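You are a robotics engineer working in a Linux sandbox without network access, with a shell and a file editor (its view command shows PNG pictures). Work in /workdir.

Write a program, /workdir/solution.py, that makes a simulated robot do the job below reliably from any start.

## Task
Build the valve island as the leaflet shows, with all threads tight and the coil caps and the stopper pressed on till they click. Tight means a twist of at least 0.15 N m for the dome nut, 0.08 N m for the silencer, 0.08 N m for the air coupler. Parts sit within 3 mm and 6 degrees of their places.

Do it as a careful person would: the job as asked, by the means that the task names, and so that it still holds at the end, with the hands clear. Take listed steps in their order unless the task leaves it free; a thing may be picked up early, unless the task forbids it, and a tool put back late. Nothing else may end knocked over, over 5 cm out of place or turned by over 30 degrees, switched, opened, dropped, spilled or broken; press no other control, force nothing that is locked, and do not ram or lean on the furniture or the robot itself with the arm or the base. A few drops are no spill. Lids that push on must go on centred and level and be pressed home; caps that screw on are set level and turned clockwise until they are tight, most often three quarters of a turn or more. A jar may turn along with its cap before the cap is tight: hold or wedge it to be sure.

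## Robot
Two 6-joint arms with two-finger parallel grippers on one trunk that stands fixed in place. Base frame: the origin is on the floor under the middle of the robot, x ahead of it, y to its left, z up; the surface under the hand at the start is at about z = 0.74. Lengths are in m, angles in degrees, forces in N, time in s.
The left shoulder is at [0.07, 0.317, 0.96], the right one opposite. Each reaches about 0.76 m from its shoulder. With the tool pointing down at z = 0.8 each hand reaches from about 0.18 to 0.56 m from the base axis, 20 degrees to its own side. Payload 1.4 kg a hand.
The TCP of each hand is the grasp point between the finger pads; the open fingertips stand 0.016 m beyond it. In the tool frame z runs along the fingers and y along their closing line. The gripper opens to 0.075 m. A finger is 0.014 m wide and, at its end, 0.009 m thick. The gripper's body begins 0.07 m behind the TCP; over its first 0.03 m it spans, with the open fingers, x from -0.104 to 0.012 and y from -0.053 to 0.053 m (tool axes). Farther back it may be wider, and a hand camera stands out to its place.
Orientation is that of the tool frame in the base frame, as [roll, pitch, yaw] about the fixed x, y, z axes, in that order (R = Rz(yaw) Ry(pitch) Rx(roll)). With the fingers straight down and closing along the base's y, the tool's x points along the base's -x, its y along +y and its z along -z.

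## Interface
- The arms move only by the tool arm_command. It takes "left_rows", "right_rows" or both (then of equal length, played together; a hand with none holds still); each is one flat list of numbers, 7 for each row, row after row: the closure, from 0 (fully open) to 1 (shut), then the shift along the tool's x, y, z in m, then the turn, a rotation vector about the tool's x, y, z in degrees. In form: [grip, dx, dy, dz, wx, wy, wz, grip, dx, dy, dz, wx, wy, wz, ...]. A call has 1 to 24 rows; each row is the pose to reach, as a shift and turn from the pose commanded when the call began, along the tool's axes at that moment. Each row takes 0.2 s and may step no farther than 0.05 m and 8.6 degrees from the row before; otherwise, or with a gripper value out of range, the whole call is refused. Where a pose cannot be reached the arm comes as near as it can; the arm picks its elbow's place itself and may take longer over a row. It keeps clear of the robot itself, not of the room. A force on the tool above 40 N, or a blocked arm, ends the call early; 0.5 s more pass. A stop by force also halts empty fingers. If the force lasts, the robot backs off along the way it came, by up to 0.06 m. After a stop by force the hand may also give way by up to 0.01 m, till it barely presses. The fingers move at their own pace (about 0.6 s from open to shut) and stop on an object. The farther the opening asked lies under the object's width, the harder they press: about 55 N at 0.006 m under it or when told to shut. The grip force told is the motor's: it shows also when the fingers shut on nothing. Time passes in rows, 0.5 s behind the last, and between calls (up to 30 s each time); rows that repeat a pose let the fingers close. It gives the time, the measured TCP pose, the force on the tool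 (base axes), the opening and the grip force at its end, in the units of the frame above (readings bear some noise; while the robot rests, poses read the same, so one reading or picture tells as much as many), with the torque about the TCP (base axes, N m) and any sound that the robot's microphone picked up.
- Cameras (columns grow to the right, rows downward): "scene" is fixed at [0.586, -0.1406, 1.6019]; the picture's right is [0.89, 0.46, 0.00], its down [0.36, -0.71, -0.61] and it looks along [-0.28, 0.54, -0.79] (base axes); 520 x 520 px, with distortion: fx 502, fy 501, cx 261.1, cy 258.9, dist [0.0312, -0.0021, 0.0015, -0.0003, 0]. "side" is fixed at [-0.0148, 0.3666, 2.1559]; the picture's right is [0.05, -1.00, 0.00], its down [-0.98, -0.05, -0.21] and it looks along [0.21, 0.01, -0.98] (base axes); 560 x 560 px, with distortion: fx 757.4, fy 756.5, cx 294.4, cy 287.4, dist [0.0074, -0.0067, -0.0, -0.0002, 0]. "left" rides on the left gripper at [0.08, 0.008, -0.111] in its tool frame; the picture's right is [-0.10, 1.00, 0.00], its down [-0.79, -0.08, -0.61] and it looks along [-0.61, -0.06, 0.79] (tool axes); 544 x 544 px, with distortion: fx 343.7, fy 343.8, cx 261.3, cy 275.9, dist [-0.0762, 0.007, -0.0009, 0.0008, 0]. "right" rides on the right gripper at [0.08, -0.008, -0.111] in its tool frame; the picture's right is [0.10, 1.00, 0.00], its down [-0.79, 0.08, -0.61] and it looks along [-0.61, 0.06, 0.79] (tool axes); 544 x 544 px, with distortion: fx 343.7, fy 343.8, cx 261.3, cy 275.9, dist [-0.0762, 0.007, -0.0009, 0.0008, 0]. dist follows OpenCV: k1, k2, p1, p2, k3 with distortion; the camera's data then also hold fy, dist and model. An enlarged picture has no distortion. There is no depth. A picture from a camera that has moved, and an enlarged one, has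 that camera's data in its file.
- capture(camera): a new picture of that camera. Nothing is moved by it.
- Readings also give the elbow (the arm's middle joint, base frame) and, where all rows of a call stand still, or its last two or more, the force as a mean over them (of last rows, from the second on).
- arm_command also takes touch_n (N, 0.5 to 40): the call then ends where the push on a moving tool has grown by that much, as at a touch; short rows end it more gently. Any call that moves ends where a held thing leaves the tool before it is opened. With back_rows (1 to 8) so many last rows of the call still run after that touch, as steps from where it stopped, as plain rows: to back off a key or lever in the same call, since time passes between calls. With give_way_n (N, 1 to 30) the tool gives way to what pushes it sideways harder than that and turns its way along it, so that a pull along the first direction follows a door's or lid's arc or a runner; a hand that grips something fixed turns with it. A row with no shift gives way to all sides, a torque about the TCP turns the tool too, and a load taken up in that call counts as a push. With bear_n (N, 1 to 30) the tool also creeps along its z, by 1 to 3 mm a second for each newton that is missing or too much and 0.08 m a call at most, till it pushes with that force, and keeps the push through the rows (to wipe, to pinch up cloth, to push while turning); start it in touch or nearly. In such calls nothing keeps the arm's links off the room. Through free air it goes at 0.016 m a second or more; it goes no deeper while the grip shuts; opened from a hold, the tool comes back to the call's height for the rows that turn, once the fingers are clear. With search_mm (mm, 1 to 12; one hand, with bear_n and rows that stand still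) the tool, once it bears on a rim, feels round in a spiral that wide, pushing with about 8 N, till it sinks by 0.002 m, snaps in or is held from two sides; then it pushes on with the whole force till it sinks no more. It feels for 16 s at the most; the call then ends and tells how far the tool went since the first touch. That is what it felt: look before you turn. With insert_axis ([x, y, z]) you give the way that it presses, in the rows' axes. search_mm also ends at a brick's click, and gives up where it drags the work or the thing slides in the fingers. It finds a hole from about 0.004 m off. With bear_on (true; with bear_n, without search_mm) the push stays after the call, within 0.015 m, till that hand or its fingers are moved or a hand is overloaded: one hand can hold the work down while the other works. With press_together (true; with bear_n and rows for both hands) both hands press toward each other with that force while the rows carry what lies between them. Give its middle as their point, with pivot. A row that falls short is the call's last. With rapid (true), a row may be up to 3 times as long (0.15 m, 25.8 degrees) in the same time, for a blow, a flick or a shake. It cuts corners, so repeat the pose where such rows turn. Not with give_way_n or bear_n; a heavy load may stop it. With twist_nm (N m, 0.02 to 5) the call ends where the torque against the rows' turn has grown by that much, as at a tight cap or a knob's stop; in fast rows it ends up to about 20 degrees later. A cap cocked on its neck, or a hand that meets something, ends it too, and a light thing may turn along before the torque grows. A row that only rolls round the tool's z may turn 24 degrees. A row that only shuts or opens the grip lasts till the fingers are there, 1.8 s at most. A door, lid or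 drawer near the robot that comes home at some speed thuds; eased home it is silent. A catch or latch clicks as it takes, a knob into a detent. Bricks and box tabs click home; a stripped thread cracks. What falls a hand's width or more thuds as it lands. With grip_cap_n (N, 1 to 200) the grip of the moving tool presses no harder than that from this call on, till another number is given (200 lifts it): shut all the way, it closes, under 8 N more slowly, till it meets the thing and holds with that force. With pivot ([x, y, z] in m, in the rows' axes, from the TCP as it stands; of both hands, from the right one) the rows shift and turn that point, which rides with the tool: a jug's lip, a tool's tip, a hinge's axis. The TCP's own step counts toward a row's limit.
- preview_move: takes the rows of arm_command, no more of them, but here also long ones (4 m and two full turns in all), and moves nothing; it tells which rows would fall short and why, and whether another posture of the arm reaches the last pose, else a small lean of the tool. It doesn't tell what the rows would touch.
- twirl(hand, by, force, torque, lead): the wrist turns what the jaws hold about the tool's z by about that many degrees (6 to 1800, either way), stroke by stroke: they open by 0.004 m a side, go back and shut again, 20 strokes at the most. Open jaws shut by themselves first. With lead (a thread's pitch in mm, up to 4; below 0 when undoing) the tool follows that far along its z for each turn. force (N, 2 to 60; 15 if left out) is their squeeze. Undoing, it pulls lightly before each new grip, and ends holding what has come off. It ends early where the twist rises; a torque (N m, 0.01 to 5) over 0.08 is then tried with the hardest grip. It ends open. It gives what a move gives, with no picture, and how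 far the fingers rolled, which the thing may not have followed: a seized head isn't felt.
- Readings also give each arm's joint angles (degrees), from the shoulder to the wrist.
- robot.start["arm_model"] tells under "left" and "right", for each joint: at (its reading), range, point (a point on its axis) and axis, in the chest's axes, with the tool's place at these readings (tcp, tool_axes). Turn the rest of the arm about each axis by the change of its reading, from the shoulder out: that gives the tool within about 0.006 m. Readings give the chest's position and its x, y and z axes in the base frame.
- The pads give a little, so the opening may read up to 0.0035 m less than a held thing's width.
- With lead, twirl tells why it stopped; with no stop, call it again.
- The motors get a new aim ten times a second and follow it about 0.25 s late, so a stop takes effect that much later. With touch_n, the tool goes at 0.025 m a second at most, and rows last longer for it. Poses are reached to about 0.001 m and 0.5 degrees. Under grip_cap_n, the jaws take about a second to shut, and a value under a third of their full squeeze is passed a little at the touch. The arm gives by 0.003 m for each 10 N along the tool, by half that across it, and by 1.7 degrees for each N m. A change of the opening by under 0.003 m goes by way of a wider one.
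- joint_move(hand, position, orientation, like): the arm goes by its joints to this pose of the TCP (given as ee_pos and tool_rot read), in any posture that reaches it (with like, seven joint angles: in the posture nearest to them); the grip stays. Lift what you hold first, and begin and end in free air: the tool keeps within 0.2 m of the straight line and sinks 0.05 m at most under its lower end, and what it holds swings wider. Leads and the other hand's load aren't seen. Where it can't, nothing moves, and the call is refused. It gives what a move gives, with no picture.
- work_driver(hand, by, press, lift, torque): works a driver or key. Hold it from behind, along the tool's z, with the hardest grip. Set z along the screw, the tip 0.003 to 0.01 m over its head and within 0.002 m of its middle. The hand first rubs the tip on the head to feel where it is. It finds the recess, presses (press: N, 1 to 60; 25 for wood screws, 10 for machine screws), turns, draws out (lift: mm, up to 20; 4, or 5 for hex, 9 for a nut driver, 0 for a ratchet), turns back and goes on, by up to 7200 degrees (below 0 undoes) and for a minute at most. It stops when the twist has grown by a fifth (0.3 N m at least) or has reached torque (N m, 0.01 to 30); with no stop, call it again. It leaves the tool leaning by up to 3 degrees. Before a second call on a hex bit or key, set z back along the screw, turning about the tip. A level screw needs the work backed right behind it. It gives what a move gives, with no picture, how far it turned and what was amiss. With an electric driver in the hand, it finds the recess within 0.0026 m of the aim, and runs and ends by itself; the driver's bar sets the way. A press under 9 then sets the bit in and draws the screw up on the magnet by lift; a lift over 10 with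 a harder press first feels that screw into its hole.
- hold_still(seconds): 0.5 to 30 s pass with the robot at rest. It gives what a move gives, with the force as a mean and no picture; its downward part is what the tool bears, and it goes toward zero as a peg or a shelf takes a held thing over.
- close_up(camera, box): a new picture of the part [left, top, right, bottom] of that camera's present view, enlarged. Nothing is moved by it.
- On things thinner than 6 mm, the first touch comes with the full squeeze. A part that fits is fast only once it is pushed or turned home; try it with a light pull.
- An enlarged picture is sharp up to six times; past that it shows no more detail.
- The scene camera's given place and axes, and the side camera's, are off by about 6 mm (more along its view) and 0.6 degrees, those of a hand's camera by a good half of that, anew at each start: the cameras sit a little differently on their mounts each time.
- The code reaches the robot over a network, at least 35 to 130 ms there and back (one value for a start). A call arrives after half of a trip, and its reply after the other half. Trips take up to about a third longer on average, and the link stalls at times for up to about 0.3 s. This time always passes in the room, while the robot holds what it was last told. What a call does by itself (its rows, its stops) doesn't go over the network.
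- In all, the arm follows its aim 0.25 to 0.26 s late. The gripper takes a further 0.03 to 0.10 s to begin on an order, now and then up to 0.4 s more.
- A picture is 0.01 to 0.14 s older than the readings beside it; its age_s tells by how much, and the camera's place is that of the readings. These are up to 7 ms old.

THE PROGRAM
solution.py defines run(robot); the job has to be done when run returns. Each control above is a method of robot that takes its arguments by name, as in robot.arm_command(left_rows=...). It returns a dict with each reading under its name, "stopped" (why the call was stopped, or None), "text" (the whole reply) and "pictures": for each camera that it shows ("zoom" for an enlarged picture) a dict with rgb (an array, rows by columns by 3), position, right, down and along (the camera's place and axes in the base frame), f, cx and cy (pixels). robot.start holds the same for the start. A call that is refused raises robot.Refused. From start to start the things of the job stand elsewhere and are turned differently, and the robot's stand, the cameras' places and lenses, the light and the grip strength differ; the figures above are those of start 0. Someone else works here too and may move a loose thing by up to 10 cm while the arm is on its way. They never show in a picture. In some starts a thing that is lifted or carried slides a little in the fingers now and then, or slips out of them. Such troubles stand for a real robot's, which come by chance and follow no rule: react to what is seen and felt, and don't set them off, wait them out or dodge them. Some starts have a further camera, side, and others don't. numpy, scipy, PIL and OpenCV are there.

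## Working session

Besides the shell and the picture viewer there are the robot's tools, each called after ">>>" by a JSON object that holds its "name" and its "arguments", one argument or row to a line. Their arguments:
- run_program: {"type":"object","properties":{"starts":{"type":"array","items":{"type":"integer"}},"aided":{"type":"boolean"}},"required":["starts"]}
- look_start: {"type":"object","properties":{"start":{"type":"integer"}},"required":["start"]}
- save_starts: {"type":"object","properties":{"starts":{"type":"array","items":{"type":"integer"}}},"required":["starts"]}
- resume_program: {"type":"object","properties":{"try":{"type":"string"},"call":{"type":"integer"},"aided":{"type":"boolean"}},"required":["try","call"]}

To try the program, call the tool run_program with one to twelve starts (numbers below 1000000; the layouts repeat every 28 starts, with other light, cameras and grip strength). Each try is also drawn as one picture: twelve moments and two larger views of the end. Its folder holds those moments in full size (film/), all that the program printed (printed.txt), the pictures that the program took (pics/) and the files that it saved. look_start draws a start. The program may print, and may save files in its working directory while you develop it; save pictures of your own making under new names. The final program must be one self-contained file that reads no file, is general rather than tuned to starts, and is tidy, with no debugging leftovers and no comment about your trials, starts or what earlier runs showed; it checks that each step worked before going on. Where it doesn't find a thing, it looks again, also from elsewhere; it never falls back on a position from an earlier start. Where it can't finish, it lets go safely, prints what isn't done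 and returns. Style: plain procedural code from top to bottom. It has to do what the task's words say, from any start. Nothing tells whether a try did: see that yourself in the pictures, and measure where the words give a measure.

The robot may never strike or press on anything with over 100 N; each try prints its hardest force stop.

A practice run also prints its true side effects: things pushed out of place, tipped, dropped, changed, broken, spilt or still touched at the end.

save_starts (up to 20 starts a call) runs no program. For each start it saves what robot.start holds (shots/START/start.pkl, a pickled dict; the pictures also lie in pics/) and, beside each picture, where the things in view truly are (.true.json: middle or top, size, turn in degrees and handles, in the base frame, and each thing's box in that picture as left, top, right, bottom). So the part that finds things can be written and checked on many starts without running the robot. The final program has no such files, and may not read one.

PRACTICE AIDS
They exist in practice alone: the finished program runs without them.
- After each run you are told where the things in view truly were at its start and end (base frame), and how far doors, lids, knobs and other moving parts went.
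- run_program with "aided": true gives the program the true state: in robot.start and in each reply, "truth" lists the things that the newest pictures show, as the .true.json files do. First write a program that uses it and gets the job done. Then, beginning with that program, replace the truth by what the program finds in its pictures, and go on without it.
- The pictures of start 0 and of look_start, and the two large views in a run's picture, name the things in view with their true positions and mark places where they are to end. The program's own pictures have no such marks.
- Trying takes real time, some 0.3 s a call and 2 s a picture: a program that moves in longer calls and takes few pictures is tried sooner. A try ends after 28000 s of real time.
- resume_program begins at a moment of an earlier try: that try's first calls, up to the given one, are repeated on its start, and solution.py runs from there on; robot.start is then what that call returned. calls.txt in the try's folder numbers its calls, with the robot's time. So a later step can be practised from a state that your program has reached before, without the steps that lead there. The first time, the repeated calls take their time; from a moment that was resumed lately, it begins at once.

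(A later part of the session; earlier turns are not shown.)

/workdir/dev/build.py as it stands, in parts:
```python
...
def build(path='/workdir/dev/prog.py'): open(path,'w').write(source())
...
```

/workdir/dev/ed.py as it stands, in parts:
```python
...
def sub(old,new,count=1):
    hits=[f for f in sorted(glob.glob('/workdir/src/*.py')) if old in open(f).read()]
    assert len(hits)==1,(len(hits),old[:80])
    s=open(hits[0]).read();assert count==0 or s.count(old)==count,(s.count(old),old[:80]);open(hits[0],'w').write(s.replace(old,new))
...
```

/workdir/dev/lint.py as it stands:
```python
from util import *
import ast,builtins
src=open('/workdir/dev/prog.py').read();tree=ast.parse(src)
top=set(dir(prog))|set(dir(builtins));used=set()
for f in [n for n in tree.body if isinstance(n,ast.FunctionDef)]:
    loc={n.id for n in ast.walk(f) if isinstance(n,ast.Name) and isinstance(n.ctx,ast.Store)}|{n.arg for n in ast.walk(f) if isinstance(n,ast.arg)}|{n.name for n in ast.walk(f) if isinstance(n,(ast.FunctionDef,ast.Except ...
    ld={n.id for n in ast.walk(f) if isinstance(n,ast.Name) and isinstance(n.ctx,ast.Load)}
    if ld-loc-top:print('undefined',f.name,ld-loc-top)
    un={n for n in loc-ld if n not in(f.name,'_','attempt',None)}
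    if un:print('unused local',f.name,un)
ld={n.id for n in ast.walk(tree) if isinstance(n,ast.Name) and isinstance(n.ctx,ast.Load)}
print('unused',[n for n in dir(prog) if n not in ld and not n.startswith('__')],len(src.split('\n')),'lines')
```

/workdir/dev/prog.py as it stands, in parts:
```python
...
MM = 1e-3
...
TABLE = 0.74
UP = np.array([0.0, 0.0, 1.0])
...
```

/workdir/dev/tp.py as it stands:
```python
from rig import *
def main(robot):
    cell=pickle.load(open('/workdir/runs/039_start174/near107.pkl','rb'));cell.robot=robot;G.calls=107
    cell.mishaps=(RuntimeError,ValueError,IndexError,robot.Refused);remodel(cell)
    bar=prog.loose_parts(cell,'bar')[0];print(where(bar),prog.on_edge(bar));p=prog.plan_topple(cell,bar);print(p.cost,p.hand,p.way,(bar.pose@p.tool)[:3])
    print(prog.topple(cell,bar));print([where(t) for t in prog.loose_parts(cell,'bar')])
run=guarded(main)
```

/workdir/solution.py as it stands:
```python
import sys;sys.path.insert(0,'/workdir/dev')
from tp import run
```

```bash
cd /workdir; grep -n "def roofed" -A22 src/*.py; cat dev/ed.py | head -40
```

```text
src/n_job.py:58:def roofed(cell, thing):
src/n_job.py-59-    """Whether a part lies where one that is fitted before it will overhang it, so that lifting it would lever that off."""
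src/n_job.py-60-    points, built = apply(thing.pose, body_balls(thing.kind)[:, :3]), built_before(cell, thing)[1]
src/n_job.py-61-    return len(built) > 0 and gap_to(np.vstack(built), points * [1, 1, 0] + (TABLE + 0.05) * UP).min() < 5 * MM
src/n_job.py-62-
src/n_job.py-63-
src/n_job.py-64-def adopt(cell, seat):
src/n_job.py-65-    """A part that is taken for loose but stands square on a seat becomes that seat's, yet to be checked."""
src/n_job.py-66-    driven = seat.kind in THREADED + PRESSED
src/n_job.py-67-    for thing in loose_parts(cell, seat.kind):
src/n_job.py-68-        own = inverse(manifold_pose(cell)) @ thing.pose
src/n_job.py-69-        offset, yaw = (own - seat.pose)[:3, 3], np.arctan2(own[1, 0], own[0, 0])
src/n_job.py-70-        if norm(offset[:2]) < 3 * MM and own[2, 2] > 0.99 and offset[2] < (seat.entry + MM if driven else 5 * MM if seat.kind == "gasket" else 2 * MM):
src/n_job.py-71-            if driven or np.cos(yaw * MODELS[seat.kind].symmetry) > 0.98:
src/n_job.py-72-                thing.seat = pose(turn(2, yaw if driven else np.round(yaw / np.pi) * np.pi), seat.pose[:3, 3] + UP * np.clip(offset[2], 0, seat.rest))
src/n_job.py-73-                return thing
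src/n_job.py-74-    return None
src/n_job.py-75-
src/n_job.py-76-
src/n_job.py-77-def free_hands(cell):
src/n_job.py-78-    """Lets go of a part on its seat, draws the hands up, and sets a loose part down."""
src/n_job.py-79-    if cell.holder is not None:
src/n_job.py-80-        work_fingers(cell, cell.holder, 0)
import glob,re
def sub(old,new,count=1):
    hits=[f for f in sorted(glob.glob('/workdir/src/*.py')) if old in open(f).read()]
    assert len(hits)==1,(len(hits),old[:80])
    s=open(hits[0]).read();assert count==0 or s.count(old)==count,(s.count(old),old[:80]);open(hits[0],'w').write(s.replace(old,new))
def put(code,after=None):
    """replace a top-level function (or add it after another one)"""
    code=code.strip('\n')+'\n';name=re.match(r'def (\w+)',code).group(1)
    for f in sorted(glob.glob('/workdir/src/*.py')):
        s=open(f).read();m=re.search(r'^def %s\(.*?(?=\n\n\n\S|\Z)'%(after or name),s,re.S|re.M)
        if m:
            old=m.group(0);tail='\n' if old.endswith('\n') else ''
            new=(old.rstrip('\n')+'\n\n\n' if after else '')+code.rstrip('\n')+tail
            open(f,'w').write(s[:m.start()]+new+s[m.end():]);return
    raise Exception('no '+name)
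def drop(name):
    for f in sorted(glob.glob('/workdir/src/*.py')):
        s=open(f).read();m=re.search(r'\n\n^def %s\(.*?(?:\n(?=\n\n\S)|\Z)'%name,s,re.S|re.M)
        if m:open(f,'w').write(s[:m.start()]+s[m.end():]);return
    raise Exception('no '+name)
```

```bash
cd /workdir/dev; cat > e.py <<'E'
from ed import *
sub("(TABLE + 0.05) * UP).min() < 5 * MM","(TABLE + 0.05) * UP).min() < 12 * MM")
E
python e.py; python lint.py; python -c "import build;build.build('/workdir/solution.py')"; cp /workdir/solution.py sol_043.py; wc /workdir/solution.py; head -30 /workdir/solution.py; python -c "import sys;sys.path.insert(0,'/workdir');import solution;print('ok')"; grep -n "def topple" -B45 -A40 /workdir/solution.py
```

```text
unused ['run'] 3384 lines
  3383  23967 177180 /workdir/solution.py
"""Builds the valve island with two soft arms, guided by the cameras on the hands.

The program calibrates each arm against the manifold, finds the parts by matching
solid models to its pictures, plans grasps that suit both the pick and the fit,
and checks each part on the manifold before it goes on to the next.
"""
import functools
import itertools
import math
import time
from types import SimpleNamespace as Record

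import cv2
import numpy as np
from scipy.spatial import ConvexHull
from scipy.spatial.transform import Rotation

MM = 1e-3
DEG = np.pi / 180
TABLE = 0.74
UP = np.array([0.0, 0.0, 1.0])


# ---------------------------------------------------------------- poses

def turn(axis, angle):
    """Rotation about the x (0), y (1) or z (2) axis, by one angle or by many."""
    R, i, j = np.zeros((*np.shape(angle), 3, 3)), (axis + 1) % 3, (axis + 2) % 3
    c, s = np.cos(angle), np.sin(angle)
    R[..., axis, axis], R[..., i, i], R[..., j, j], R[..., j, i], R[..., i, j] = 1, c, c, s, -s
ok
2794-def push_part(cell, thing):
2795-    """Pushes a part once toward a place where it can be gripped, and finds it again; gives False if no push is open."""
2796-    if not look_closer(cell, thing):
2797-        return True
2798-    plan = plan_push(cell, thing)
2799-    if plan.cost == np.inf:
2800-        return False
2801-    held = [] if plan.pick is None else [plan.pick.thing]
2802-    if held and not take_bar(cell, plan.pick):
2803-        return True
2804-    for attempt in range(3):
2805-        push = best_push(cell, plan.hand, thing, plan.pushes, held, inverse(held_pose(cell)) if held else np.eye(4))
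2806-        if push.cost < np.inf and sweep(cell, push, held):
2807-            thing.pose = moved(thing.pose, push.way)
2808-            break
2809-    if held:
2810-        put_aside(cell, held[0])
2811-    cell.things, cell.handled = others_than(cell, thing), thing
2812-    if gap_to(columns_of(cell.things[0]), middle_of(thing)) < 0.15:
2813-        regain_manifold(cell)
2814-    search(cell, survey(cell), lambda: shortfall(cell, thing.kind) <= 0, 6)
2815-    return True
2816-
2817-
2818-def on_edge(thing):
2819-    return thing.kind == "bar" and thing.seat is None and abs(thing.pose[2, 1]) > 0.95
2820-
2821-
2822-def plan_topple(cell, bar):
2823-    """The best hand, its pose on the top of a bar that stands on edge (in the bar's frame), and the way across that."""
2824-    columns, best, tilts = obstacles(cell, [bar]), Record(cost=np.inf), np.array([-15, 0, 20, 40]) * DEG
2825-    touches = copies(12)[:, None] @ np.array([grasp_at(site((0, 0, 0), 0, 0, 0), 1, tilt) for tilt in tilts])
2826-    tops = apply(bar.pose, np.array([[x, 0, 4] for x in (-60, -30, 0, 30, 60)]) * MM) + 8 * MM * UP
2827-    tools = np.array([pose(p=top) @ touches for top in tops]).reshape(-1, 4, 4)
2828-    awkward = 3 * np.resize(abs(tilts), len(tools)) + abs(tools[:, :3, 1] @ bar.pose[:3, 2])
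2829-    for hand, side in itertools.product(working_hands(cell), (1, -1)):
2830-        way = side * 24 * MM * bar.pose[:3, 2] * [1, 1, 0]
2831-        room = gap_to(columns, apply(bar.pose, body_balls("bar")[:, :3]) + 0.6 * way).min()
2832-        costs = awkward + going_costs(cell, hand, tools) + np.interp(room, [0, 6 * MM], [6, 0])
2833-        costs += sum(pose_costs(cell, hand, moved(tools, way * k), 10 * MM, columns) for k in (0, 1)) / 2
2834-        if costs.min() < best.cost:
2835-            best = Record(cost=costs.min(), hand=hand, tool=inverse(bar.pose) @ tools[costs.argmin()], way=way)
2836-    return best
2837-
2838-
2839:def topple(cell, bar):
2840-    """Rolls the bar off its edge by drawing the shut fingertips across its top, and finds it again; gives False if no hand can."""
2841-    plan = plan_topple(cell, bar)
2842-    if plan.cost > STRANDED:
2843-        return False
2844-    hand, cell.handled = plan.hand, bar
2845-    cell.tried.append(bar.pose @ plan.tool)
2846-    arrive(cell, hand, bar.pose @ plan.tool, HOVER, 35 * MM)
2847-    follow(cell, bar)
2848-    if measure_part(cell, view_part(cell, hand, bar, 0.018), bar):
2849-        rest_on_table(cell, bar)
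2850-        low = moved(bar.pose @ plan.tool, -3 * MM * UP - 0.05 * plan.way)
2851-        work_fingers(cell, hand, 0, 30)
2852-        glide(cell, hand, [backed_off(low, 25 * MM)])
2853-        close_in(cell, hand, low, 0, False)
2854-        postures = straight(cell, hand, low, moved(low, plan.way), paced(norm(plan.way), 3 * MM, 4 * MM, 4 * MM))
2855-        drive(cell, hand, [row(q) for q in postures + postures[-1:]], False)
2856-        glide(cell, hand, [backed_off(tool_pose(cell, hand), HOVER)], last=0.015)
2857-        work_fingers(cell, hand, 35 * MM)
2858-    cell.things = others_than(cell, bar)
2859-    search(cell, survey(cell), lambda: shortfall(cell, "bar") <= 0, 6)
2860-    return True
2861-
2862-
2863-# ---------------------------------------------------------------- fitting parts on the manifold
2864-
2865-PRESSED = ("cap", "stopper")
2866-
2867-
2868-def over_seat(cell, seat, height):
2869-    """The tool's pose that holds the part at a height over a pose on the manifold."""
2870-    return moved(manifold_pose(cell) @ seat, UP * height) @ inverse(held_pose(cell))
2871-
2872-
2873-def seat_error(cell, seat, x=None):
2874-    """How the followed part lies off a pose on the manifold, along and about the manifold's axes."""
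2875-    return unshift(pose(p=-seat[:3, 3]) @ inverse(manifold_pose(cell, x)) @ part_pose(cell, x) @ inverse(pose(seat[:3, :3])))
2876-
2877-
2878-def look_at_seat(cell, thing, whole=False):
2879-    """Measures the manifold and the held part in one picture, after a wider one if asked."""
```

>>> {"name": "run_program", "arguments": {
  "starts": [204,205,206,207,208,209]
}}

```text
start 204: the program ran to its end; ended at 1892 s after 892 calls; force stops 0; side effects: none; picture: runs/043_start204/film.png
truly, at the start (base frame, m): valve manifold middle [0.405, -0.2, 0.776], turned -90.0 degrees; valve gasket middle [0.333, 0.03, 0.741], turned 147.0 degrees; air valve middle [0.51, 0.136, 0.764], turned 145.0 degrees; solenoid coil middle [0.465, -0.488, 0.753], turned -29.0 degrees; valve gasket middle [0.427, 0.166, 0.741], turned 78.0 degrees; air valve middle [0.514, -0.049, 0.764], turned -39.0 degrees; solenoid coil middle [0.467, -0.578, 0.753], turned -132.0 degrees; valve gasket middle [0.504, 0.053, 0.741], turned 10.0 degrees; air valve middle [0.645, 0.1, 0.764], turned 22.0 degrees; solenoid coil middle [0.438, -0.403, 0.753], turned -165.0 degrees; clamp bar middle [0.536, -0.269, 0.754], turned 10.0 degrees; coil cap middle [0.364, -0.365, 0.747], turned 143.0 degrees; coil cap middle [0.539, -0.306, 0.749], turned -169.0 degrees; coil cap middle [0.328, -0.547, 0.747], turned 32.0 degrees; dome nut middle [0.328, -0.474, 0.746], turned 138.0 degrees; dome nut middle [0.317, -0.193, 0.746], turned -90.0 degrees
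truly, at the end (base frame, m): valve manifold middle [0.405, -0.2, 0.776], turned -90.0 degrees; valve gasket middle [0.393, -0.154, 0.765], turned 90.0 degrees; air valve middle [0.406, -0.245, 0.791], turned -90.0 degrees; solenoid coil middle [0.435, -0.153, 0.792], turned -91.0 degrees; valve gasket middle [0.393, -0.2, 0.765], turned 89.0 degrees; air valve middle [0.406, -0.154, 0.791], turned -90.0 degrees; solenoid coil middle [0.436, -0.245, 0.792], turned -90.0 degrees; valve gasket middle [0.393, -0.246, 0.765], turned -89.0 degrees; air valve middle [0.406, -0.2, 0.791], turned -91.0 degrees; solenoid coil middle [0.436, -0.2, 0.792], turned -89.0 degrees; clamp bar middle [0.392, -0.2, 0.801], turned 90.0 degrees; coil cap middle [0.43, -0.2, 0.812], turned -130.0 degrees; coil cap middle [0.523, -0.319, 0.746], turned -15.0 degrees; coil cap middle [0.43, -0.154, 0.812], turned 110.0 degrees; dome nut middle [0.393, -0.12, 0.811], turned 51.0 degrees; dome nut middle [0.393, -0.28, 0.811], turned 49.0 degrees
nut: the fingers are held up on their way down
cap: no grasp is open on a cap
cap: no grasp is open on a cap
cap: no grasp is open on a cap
cap: no grasp is open on a cap
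cap: no grasp is open on a cap
cap: no grasp is open on a cap
cap: no grasp is open on a cap
cap: no grasp is open on a cap
cap: no grasp is open on a cap
Giving up: the cap could not be fitted
Not done: cap, silencer, silencer, coupler, stopper

start 205: the program ran to its end; ended at 2700 s after 1345 calls; force stops 0; side effects: none; picture: runs/043_start205/film.png
truly, at the start (base frame, m): valve manifold middle [0.468, 0.072, 0.776], turned -89.0 degrees; valve gasket middle [0.659, 0.188, 0.741], turned 4.0 degrees; air valve middle [0.386, 0.41, 0.764], turned 125.0 degrees; solenoid coil middle [0.434, -0.213, 0.753], turned 89.0 degrees; valve gasket middle [0.367, 0.167, 0.741], turned 160.0 degrees; air valve middle [0.545, 0.196, 0.764], turned -178.0 degrees; solenoid coil middle [0.576, -0.208, 0.753], turned -134.0 degrees; valve gasket middle [0.733, 0.193, 0.741], turned -88.0 degrees; air valve middle [0.732, 0.092, 0.764], turned -125.0 degrees; solenoid coil middle [0.504, -0.201, 0.753], turned 142.0 degrees; clamp bar middle [0.56, 0.381, 0.744], turned 48.0 degrees; coil cap middle [0.563, -0.108, 0.747], turned -16.0 degrees; coil cap middle [0.48, -0.264, 0.747], turned -62.0 degrees; coil cap middle [0.437, -0.314, 0.747], turned 11.0 degrees; dome nut middle [0.739, -0.092, 0.746], turned -121.0 degrees; dome nut middle [0.459, -0.116, 0.746], turned 101.0 degrees
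truly, at the end (base frame, m): valve manifold middle [0.468, 0.072, 0.776], turned -89.0 degrees; valve gasket middle [0.456, 0.072, 0.765], turned -89.0 degrees; air valve middle [0.47, 0.026, 0.791], turned -89.0 degrees; solenoid coil middle [0.5, 0.027, 0.792], turned -87.0 degrees; valve gasket middle [0.455, 0.118, 0.765], turned 91.0 degrees; air valve middle [0.468, 0.118, 0.791], turned -89.0 degrees; solenoid coil middle [0.498, 0.119, 0.792], turned -88.0 degrees; valve gasket middle [0.457, 0.026, 0.765], turned 91.0 degrees; air valve middle [0.469, 0.072, 0.791], turned -89.0 degrees; solenoid coil middle [0.499, 0.073, 0.792], turned -88.0 degrees; clamp bar middle [0.455, 0.072, 0.801], turned -89.0 degrees; coil cap middle [0.493, 0.073, 0.812], turned 9.0 degrees; coil cap middle [0.492, 0.118, 0.812], turned -30.0 degrees; coil cap middle [0.494, 0.027, 0.812], turned 46.0 degrees; dome nut middle [0.457, -0.008, 0.811], turned -68.0 degrees; dome nut middle [0.454, 0.152, 0.811], turned 15.0 degrees
valve: stopped in row 4 (left hand): the held thing left the tool; the commanded pose is now the measured one
valve: the valve is not in the fingers as it was
valve: stopped in row 4 (left hand): the held thing left the tool; the commanded pose is now the measured one
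nut: no grasp is open on a nut
nut: stopped in row 4 (right hand): the held thing left the tool; the commanded pose is now the measured one
coupler: the fingers are held up on their way down
The valve island is built.

start 206: the program ran to its end; ended at 2182 s after 1122 calls; force stops 0; side effects: none; picture: runs/043_start206/film.png
truly, at the start (base frame, m): valve manifold middle [0.4, -0.066, 0.776], turned -47.0 degrees; valve gasket middle [0.173, 0.045, 0.741], turned 177.0 degrees; air valve middle [0.524, 0.251, 0.764], turned -88.0 degrees; solenoid coil middle [0.524, -0.216, 0.753], turned 70.0 degrees; valve gasket middle [0.435, 0.281, 0.741], turned -26.0 degrees; air valve middle [0.345, 0.293, 0.764], turned -57.0 degrees; solenoid coil middle [0.608, -0.361, 0.753], turned -174.0 degrees; valve gasket middle [0.212, 0.048, 0.741], turned 131.0 degrees; air valve middle [0.359, 0.155, 0.764], turned 81.0 degrees; solenoid coil middle [0.407, -0.191, 0.753], turned 56.0 degrees; clamp bar middle [0.668, -0.133, 0.744], turned -56.0 degrees; coil cap middle [0.658, -0.232, 0.747], turned -45.0 degrees; coil cap middle [0.691, -0.136, 0.749], turned -51.0 degrees; coil cap middle [0.481, -0.253, 0.747], turned -53.0 degrees; dome nut middle [0.332, -0.107, 0.746], turned -50.0 degrees; dome nut middle [0.523, 0.17, 0.746], turned 142.0 degrees
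truly, at the end (base frame, m): valve manifold middle [0.4, -0.066, 0.776], turned -47.0 degrees; valve gasket middle [0.423, -0.108, 0.765], turned -47.0 degrees; air valve middle [0.432, -0.099, 0.791], turned -47.0 degrees; solenoid coil middle [0.391, -0.012, 0.792], turned -48.0 degrees; valve gasket middle [0.36, -0.042, 0.765], turned -47.0 degrees; air valve middle [0.401, -0.065, 0.791], turned -47.0 degrees; solenoid coil middle [0.454, -0.078, 0.792], turned -47.0 degrees; valve gasket middle [0.391, -0.074, 0.765], turned 133.0 degrees; air valve middle [0.369, -0.032, 0.791], turned -47.0 degrees; solenoid coil middle [0.422, -0.045, 0.792], turned -47.0 degrees; clamp bar middle [0.39, -0.075, 0.801], turned -47.0 degrees; coil cap middle [0.418, -0.049, 0.812], turned 7.0 degrees; coil cap middle [0.45, -0.082, 0.812], turned -10.0 degrees; coil cap middle [0.386, -0.016, 0.812], turned -25.0 degrees; dome nut middle [0.446, -0.133, 0.811], turned 57.0 degrees; dome nut middle [0.336, -0.016, 0.811], turned -17.0 degrees
gasket: the gasket is not in the fingers as it was
The valve island is built.

start 207: the program ran to its end; ended at 2055 s after 1052 calls; force stops 0; side effects: none; picture: runs/043_start207/film.png
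truly, at the start (base frame, m): valve manifold middle [0.451, -0.077, 0.776], turned -46.0 degrees; valve gasket middle [0.293, 0.289, 0.741], turned 159.0 degrees; air valve middle [0.325, -0.078, 0.764], turned -119.0 degrees; solenoid coil middle [0.392, -0.134, 0.753], turned 14.0 degrees; valve gasket middle [0.428, 0.159, 0.741], turned 163.0 degrees; air valve middle [0.252, -0.015, 0.764], turned 0.0 degrees; solenoid coil middle [0.699, -0.231, 0.753], turned 118.0 degrees; valve gasket middle [0.462, 0.271, 0.741], turned 41.0 degrees; air valve middle [0.406, 0.35, 0.764], turned 31.0 degrees; solenoid coil middle [0.622, -0.28, 0.753], turned 3.0 degrees; clamp bar middle [0.305, 0.165, 0.744], turned -39.0 degrees; coil cap middle [0.586, -0.206, 0.747], turned 59.0 degrees; coil cap middle [0.612, -0.357, 0.747], turned 50.0 degrees; coil cap middle [0.451, -0.202, 0.747], turned 39.0 degrees; dome nut middle [0.74, -0.311, 0.746], turned 98.0 degrees; dome nut middle [0.516, -0.288, 0.746], turned -97.0 degrees
truly, at the end (base frame, m): valve manifold middle [0.452, -0.076, 0.776], turned -45.0 degrees; valve gasket middle [0.475, -0.118, 0.765], turned 135.0 degrees; air valve middle [0.42, -0.043, 0.791], turned -45.0 degrees; solenoid coil middle [0.442, -0.022, 0.792], turned -46.0 degrees; valve gasket middle [0.444, -0.085, 0.765], turned 135.0 degrees; air valve middle [0.452, -0.076, 0.791], turned -45.0 degrees; solenoid coil middle [0.473, -0.055, 0.792], turned -45.0 degrees; valve gasket middle [0.411, -0.052, 0.765], turned -45.0 degrees; air valve middle [0.485, -0.108, 0.791], turned -45.0 degrees; solenoid coil middle [0.506, -0.087, 0.792], turned -45.0 degrees; clamp bar middle [0.443, -0.085, 0.801], turned 135.0 degrees; coil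 cap middle [0.469, -0.059, 0.812], turned 72.0 degrees; coil cap middle [0.502, -0.091, 0.812], turned 86.0 degrees; coil cap middle [0.437, -0.026, 0.812], turned 83.0 degrees; dome nut middle [0.499, -0.142, 0.811], turned -103.0 degrees; dome nut middle [0.387, -0.028, 0.811], turned -88.0 degrees
The valve island is built.

start 208: the program ran to its end; ended at 2545 s after 1216 calls; force stops 0; side effects: none; picture: runs/043_start208/film.png
truly, at the start (base frame, m): valve manifold middle [0.305, -0.2, 0.776], turned -90.0 degrees; valve gasket middle [0.429, 0.119, 0.741], turned -148.0 degrees; air valve middle [0.374, 0.235, 0.764], turned -156.0 degrees; solenoid coil middle [0.266, -0.398, 0.753], turned -94.0 degrees; valve gasket middle [0.589, -0.117, 0.741], turned 73.0 degrees; air valve middle [0.272, 0.181, 0.764], turned 8.0 degrees; solenoid coil middle [0.6, -0.415, 0.753], turned -96.0 degrees; valve gasket middle [0.206, -0.198, 0.741], turned 102.0 degrees; air valve middle [0.504, -0.026, 0.764], turned 101.0 degrees; solenoid coil middle [0.219, -0.27, 0.753], turned 58.0 degrees; clamp bar middle [0.429, -0.158, 0.757], turned 82.0 degrees; coil cap middle [0.384, -0.103, 0.747], turned 173.0 degrees; coil cap middle [0.508, -0.345, 0.747], turned -6.0 degrees; coil cap middle [0.228, -0.485, 0.747], turned -17.0 degrees; dome nut middle [0.292, -0.476, 0.746], turned 2.0 degrees; dome nut middle [0.471, -0.347, 0.746], turned 166.0 degrees
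truly, at the end (base frame, m): valve manifold middle [0.306, -0.2, 0.776], turned -90.0 degrees; valve gasket middle [0.295, -0.154, 0.765], turned 90.0 degrees; air valve middle [0.308, -0.246, 0.791], turned -90.0 degrees; solenoid coil middle [0.337, -0.154, 0.792], turned -90.0 degrees; valve gasket middle [0.295, -0.2, 0.765], turned 90.0 degrees; air valve middle [0.307, -0.154, 0.791], turned -90.0 degrees; solenoid coil middle [0.337, -0.2, 0.792], turned -89.0 degrees; valve gasket middle [0.295, -0.246, 0.765], turned -90.0 degrees; air valve middle [0.307, -0.2, 0.791], turned -90.0 degrees; solenoid coil middle [0.337, -0.245, 0.792], turned -90.0 degrees; clamp bar middle [0.294, -0.2, 0.801], turned 90.0 degrees; coil cap middle [0.331, -0.154, 0.812], turned -173.0 degrees; coil cap middle [0.332, -0.246, 0.812], turned 94.0 degrees; coil cap middle [0.331, -0.2, 0.812], turned 82.0 degrees; dome nut middle [0.294, -0.12, 0.811], turned 7.0 degrees; dome nut middle [0.294, -0.28, 0.811], turned -25.0 degrees
valve: stopped in row 11 (left hand): the held thing left the tool; the commanded pose is now the measured one
nut: the fingers are held up on their way down
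The valve island is built.

start 209: the program ran to its end; ended at 763 s after 326 calls; force stops 0; side effects: none; picture: runs/043_start209/film.png
truly, at the start (base frame, m): valve manifold middle [0.411, -0.053, 0.776], turned -51.0 degrees; valve gasket middle [0.224, 0.107, 0.741], turned -148.0 degrees; air valve middle [0.612, 0.226, 0.764], turned -59.0 degrees; solenoid coil middle [0.713, -0.116, 0.753], turned 24.0 degrees; valve gasket middle [0.358, 0.212, 0.741], turned 36.0 degrees; air valve middle [0.359, 0.358, 0.764], turned -23.0 degrees; solenoid coil middle [0.7, 0.139, 0.753], turned 31.0 degrees; valve gasket middle [0.155, 0.26, 0.741], turned -59.0 degrees; air valve middle [0.424, 0.169, 0.764], turned -52.0 degrees; solenoid coil middle [0.598, -0.075, 0.753], turned -137.0 degrees; clamp bar middle [0.551, 0.077, 0.751], turned -49.0 degrees; coil cap middle [0.65, -0.221, 0.747], turned -46.0 degrees; coil cap middle [0.465, 0.019, 0.747], turned 108.0 degrees; coil cap middle [0.598, -0.248, 0.747], turned -96.0 degrees; dome nut middle [0.687, -0.164, 0.746], turned 97.0 degrees; dome nut middle [0.718, -0.282, 0.746], turned -86.0 degrees
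truly, at the end (base frame, m): valve manifold middle [0.411, -0.053, 0.776], turned -52.0 degrees; valve gasket middle [0.401, -0.06, 0.765], turned 128.0 degrees; air valve middle [0.612, 0.226, 0.764], turned -59.0 degrees; solenoid coil middle [0.713, -0.116, 0.753], turned 24.0 degrees; valve gasket middle [0.373, -0.024, 0.765], turned -52.0 degrees; air valve middle [0.359, 0.358, 0.764], turned -23.0 degrees; solenoid coil middle [0.7, 0.139, 0.753], turned 31.0 degrees; valve gasket middle [0.148, 0.264, 0.741], turned -45.0 degrees; air valve middle [0.424, 0.169, 0.764], turned -52.0 degrees; solenoid coil middle [0.598, -0.075, 0.753], turned -137.0 degrees; clamp bar middle [0.551, 0.077, 0.751], turned -49.0 degrees; coil cap middle [0.65, -0.221, 0.747], turned -46.0 degrees; coil cap middle [0.465, 0.019, 0.747], turned 108.0 degrees; coil cap middle [0.598, -0.248, 0.747], turned -96.0 degrees; dome nut middle [0.687, -0.164, 0.746], turned 97.0 degrees; dome nut middle [0.718, -0.282, 0.746], turned -86.0 degrees
gasket: the fingers missed the gasket
gasket: no grasp is open on the bar
gasket: no grasp is open on the bar
gasket: no grasp is open on the bar
gasket: no grasp is open on the bar
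gasket: no grasp is open on the bar
gasket: no grasp is open on the bar
gasket: no grasp is open on the bar
gasket: no grasp is open on the bar
gasket: no grasp is open on the bar
gasket: no grasp is open on the bar
gasket: no grasp is open on the bar
gasket: no grasp is open on the bar
Giving up: the gasket could not be fitted
Not done: gasket, valve, valve, valve, bar, nut, nut, coil, coil, coil, cap, cap, cap, silencer, silencer, coupler, stopper
```

```bash
cd /workdir; ls runs/043_start204/pics | wc -l; ls runs/043_start204/pics | tail -40; ls runs/043_start209/pics | wc -l;  ls runs/043_start209/pics | tail -40; cat dev/ps.py
```

```text
708
925_zoom.json
925_zoom.png
926_zoom.json
926_zoom.png
927_zoom.json
927_zoom.png
928_zoom.json
928_zoom.png
929_zoom.json
929_zoom.png
930_zoom.json
930_zoom.png
931_zoom.json
931_zoom.png
932_zoom.json
932_zoom.png
934_zoom.json
934_zoom.png
936_right.json
936_right.png
937_zoom.json
937_zoom.png
940_zoom.json
940_zoom.png
941_zoom.json
941_zoom.png
942_zoom.json
942_zoom.png
943_zoom.json
943_zoom.png
944_zoom.json
944_zoom.png
945_zoom.json
945_zoom.png
946_zoom.json
946_zoom.png
947_zoom.json
947_zoom.png
950_zoom.json
950_zoom.png
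422
340_zoom.json
340_zoom.png
341_zoom.json
341_zoom.png
342_zoom.json
342_zoom.png
343_zoom.json
343_zoom.png
344_zoom.json
344_zoom.png
345_zoom.json
345_zoom.png
346_zoom.json
346_zoom.png
349_right.json
349_right.png
350_zoom.json
350_zoom.png
354_zoom.json
354_zoom.png
355_zoom.json
355_zoom.png
356_zoom.json
356_zoom.png
357_zoom.json
357_zoom.png
358_zoom.json
358_zoom.png
359_zoom.json
359_zoom.png
360_zoom.json
360_zoom.png
361_zoom.json
361_zoom.png
362_zoom.json
362_zoom.png
365_right.json
365_right.png
366_zoom.json
366_zoom.png
import sys,glob,cv2,numpy as np,re,json
run,a,b=sys.argv[1],int(sys.argv[2]),int(sys.argv[3]);step=int(sys.argv[4]) if len(sys.argv)>4 else 1;S=int(sys.argv[5]) if len(sys.argv)>5 else 200
d='/workdir/runs/%s_start%s/pics/'%tuple(run.split('_'))
fs=sorted(glob.glob(d+'*.png'),key=lambda f:int(f.split('/')[-1].split('_')[0]))
fs=[f for f in fs if a<=int(f.split('/')[-1].split('_')[0])<=b][::step]
ims=[]
for f in fs:
    im=cv2.resize(cv2.imread(f),(S,S),interpolation=cv2.INTER_AREA);cv2.putText(im,f.split('/')[-1][:-4],(2,12),0,.45,(0,255,255),1);ims.append(im)
n=1400//S
while len(ims)%n:ims.append(ims[0]*0)
cv2.imwrite('/workdir/dev/ps_%s.png'%run,np.vstack([np.hstack(ims[i:i+n]) for i in range(0,len(ims),n)]));print(len(fs))
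```

View /workdir/runs/043_start204/film.png

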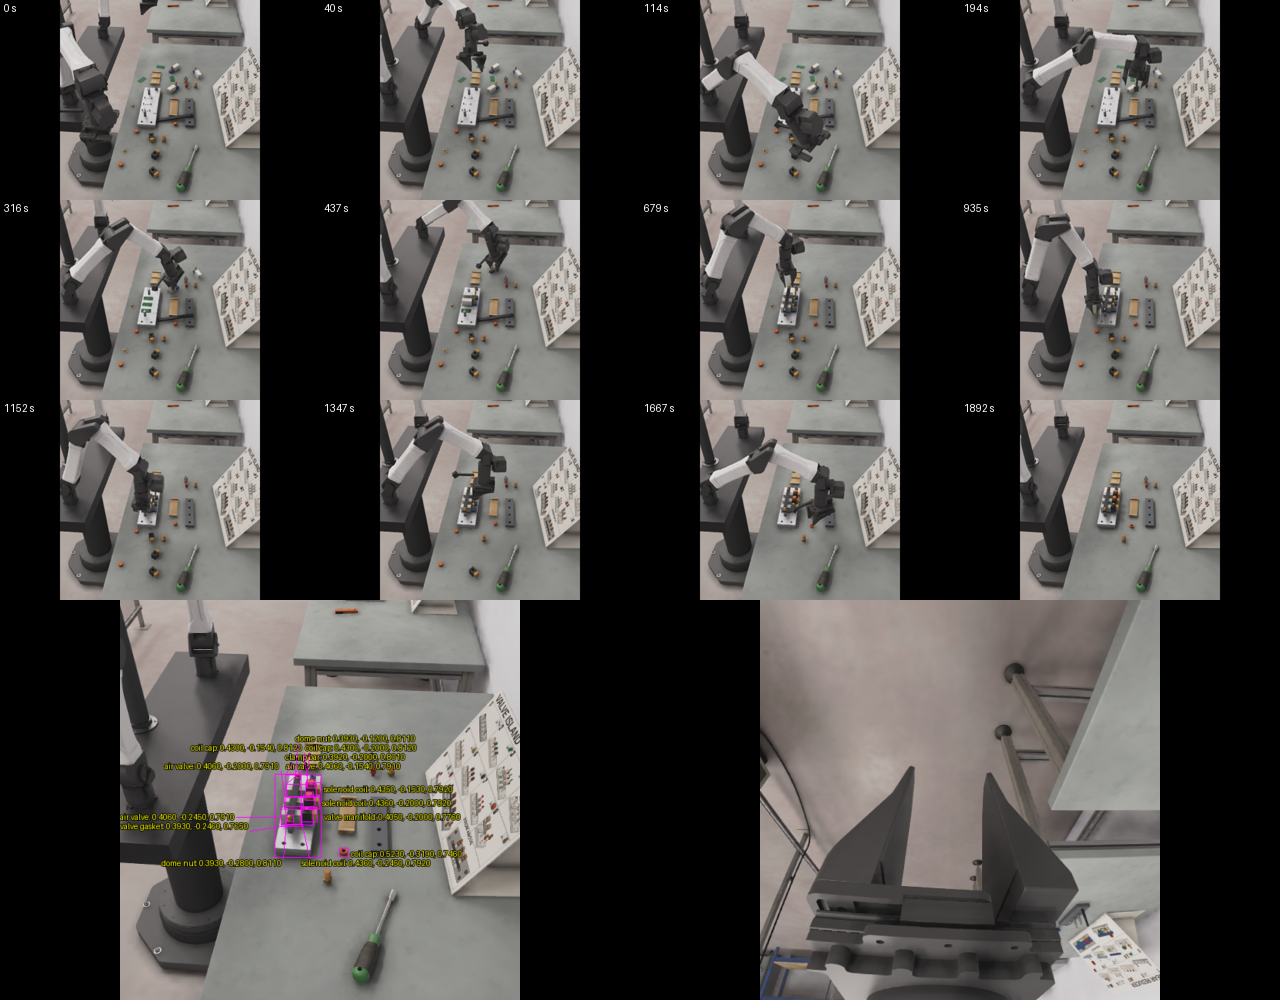

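View /workdir/runs/043_start209/film.png

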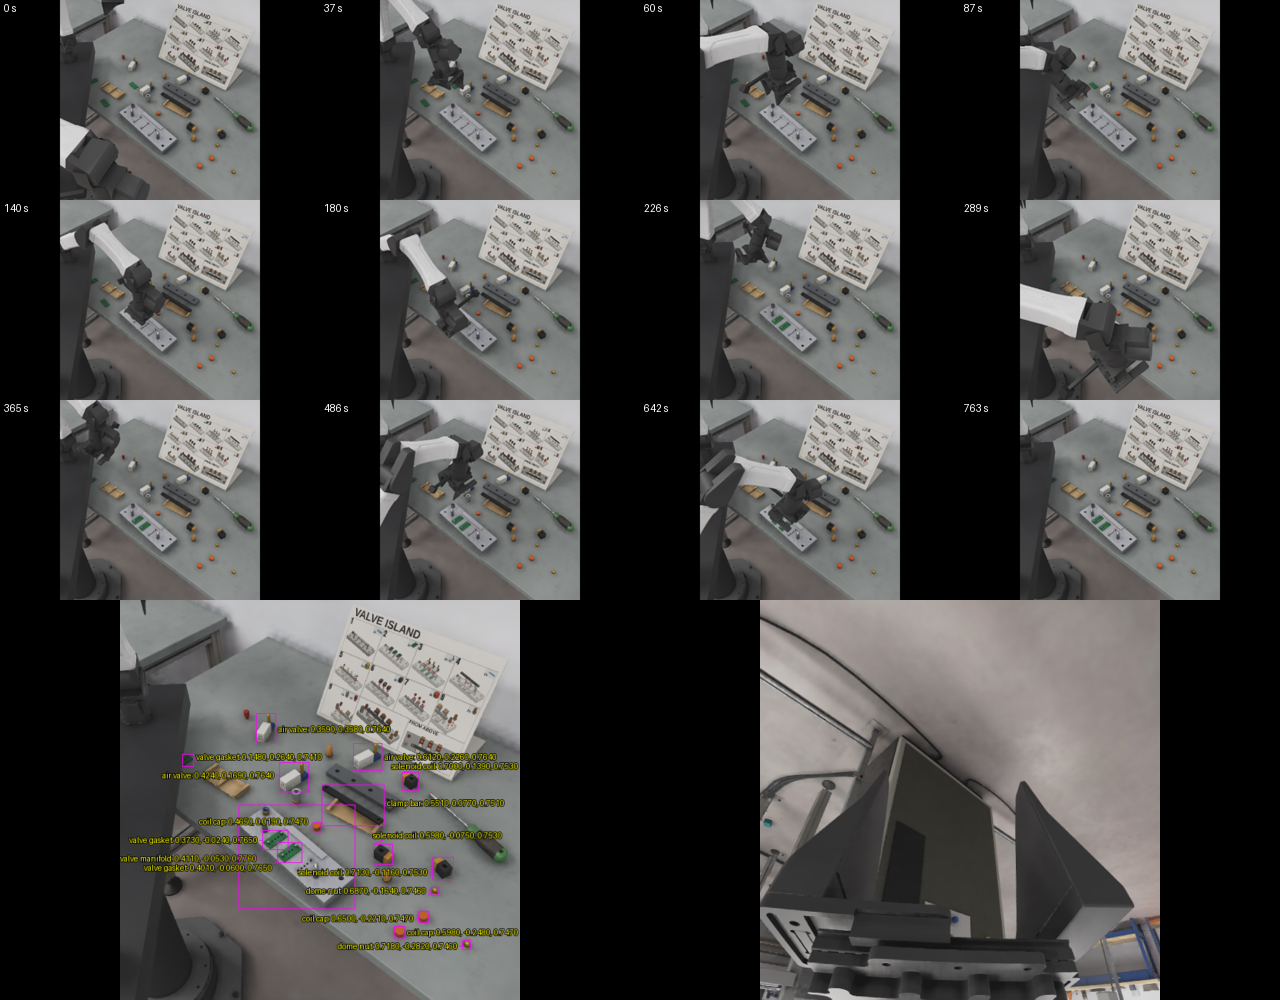

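```bash
cd /workdir/runs; for d in 043_start* 040_start* 038_start*; do echo $d $(stat -c %y $d/pics/$(ls $d/pics | head -1) | cut -c12-19) $(stat -c %y $d/film.png | cut -c12-19) $(ls $d/pics/*.png | wc -l) $(wc -l < $d/calls.txt); done; uptime; nproc; ps aux --sort=-%cpu | head -5; tail -5 043_start205/calls.txt
```

```text
043_start204 00:00:00 00:00:00 354 892
043_start205 00:00:00 00:00:00 436 1345
043_start206 00:00:00 00:00:00 326 1122
043_start207 00:00:00 00:00:00 301 1052
043_start208 00:00:00 00:00:00 363 1216
043_start209 00:00:00 00:00:00 211 326
040_start192 00:00:00 00:00:00 281 995
040_start193 00:00:00 00:00:00 389 1284
040_start194 00:00:00 00:00:00 404 1365
040_start195 00:00:00 00:00:00 261 554
040_start196 00:00:00 00:00:00 514 951
040_start197 00:00:00 00:00:00 342 1174
040_start198 00:00:00 00:00:00 426 1461
040_start199 00:00:00 00:00:00 214 415
040_start200 00:00:00 00:00:00 342 1231
040_start201 00:00:00 00:00:00 351 1179
040_start202 00:00:00 00:00:00 332 1166
040_start203 00:00:00 00:00:00 636 1575
038_start180 00:00:00 00:00:00 337 735
038_start181 00:00:00 00:00:00 377 1244
038_start182 00:00:00 00:00:00 334 1146
038_start183 00:00:00 00:00:00 297 1028
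038_start184 00:00:00 00:00:00 322 1090
038_start185 00:00:00 00:00:00 362 1263
038_start186 00:00:00 00:00:00 329 1133
038_start187 00:00:00 00:00:00 364 1202
038_start188 00:00:00 00:00:00 321 1065
038_start189 00:00:00 00:00:00 294 1038
038_start190 00:00:00 00:00:00 406 1303
038_start191 00:00:00 00:00:00 319 1131
 05:27:53 up 13:10,  0 users,  load average: 0.31, 0.28, 0.40
2
USER       PID %CPU %MEM    VSZ   RSS TTY      STAT START   TIME COMMAND
agent     9079  4.1  0.0   5696  2952 ?        S    05:27   0:00 bash /dev/fd/3
root         1  1.0  0.3  69256 14824 ?        S<Ll Dec21   7:56 /process_api --firecracker-init --addr 0.0.0.0:2024 --max-ws-buffer-size 32768 --block-local-connections --log-vsock-port 5002 --control-vsock-port 5001 --listen-vsock-port 2024 --tcp-readiness-only --auth-required
root      8786  0.6  0.0      0     0 ?        I    04:09   0:30 [kdamond.0]
1341 2692.7 s arm_command
1342 2692.9 s capture
1343 2693.2 s close_up
1344 2695.1 s arm_command
1345 2700.0 s arm_command
```

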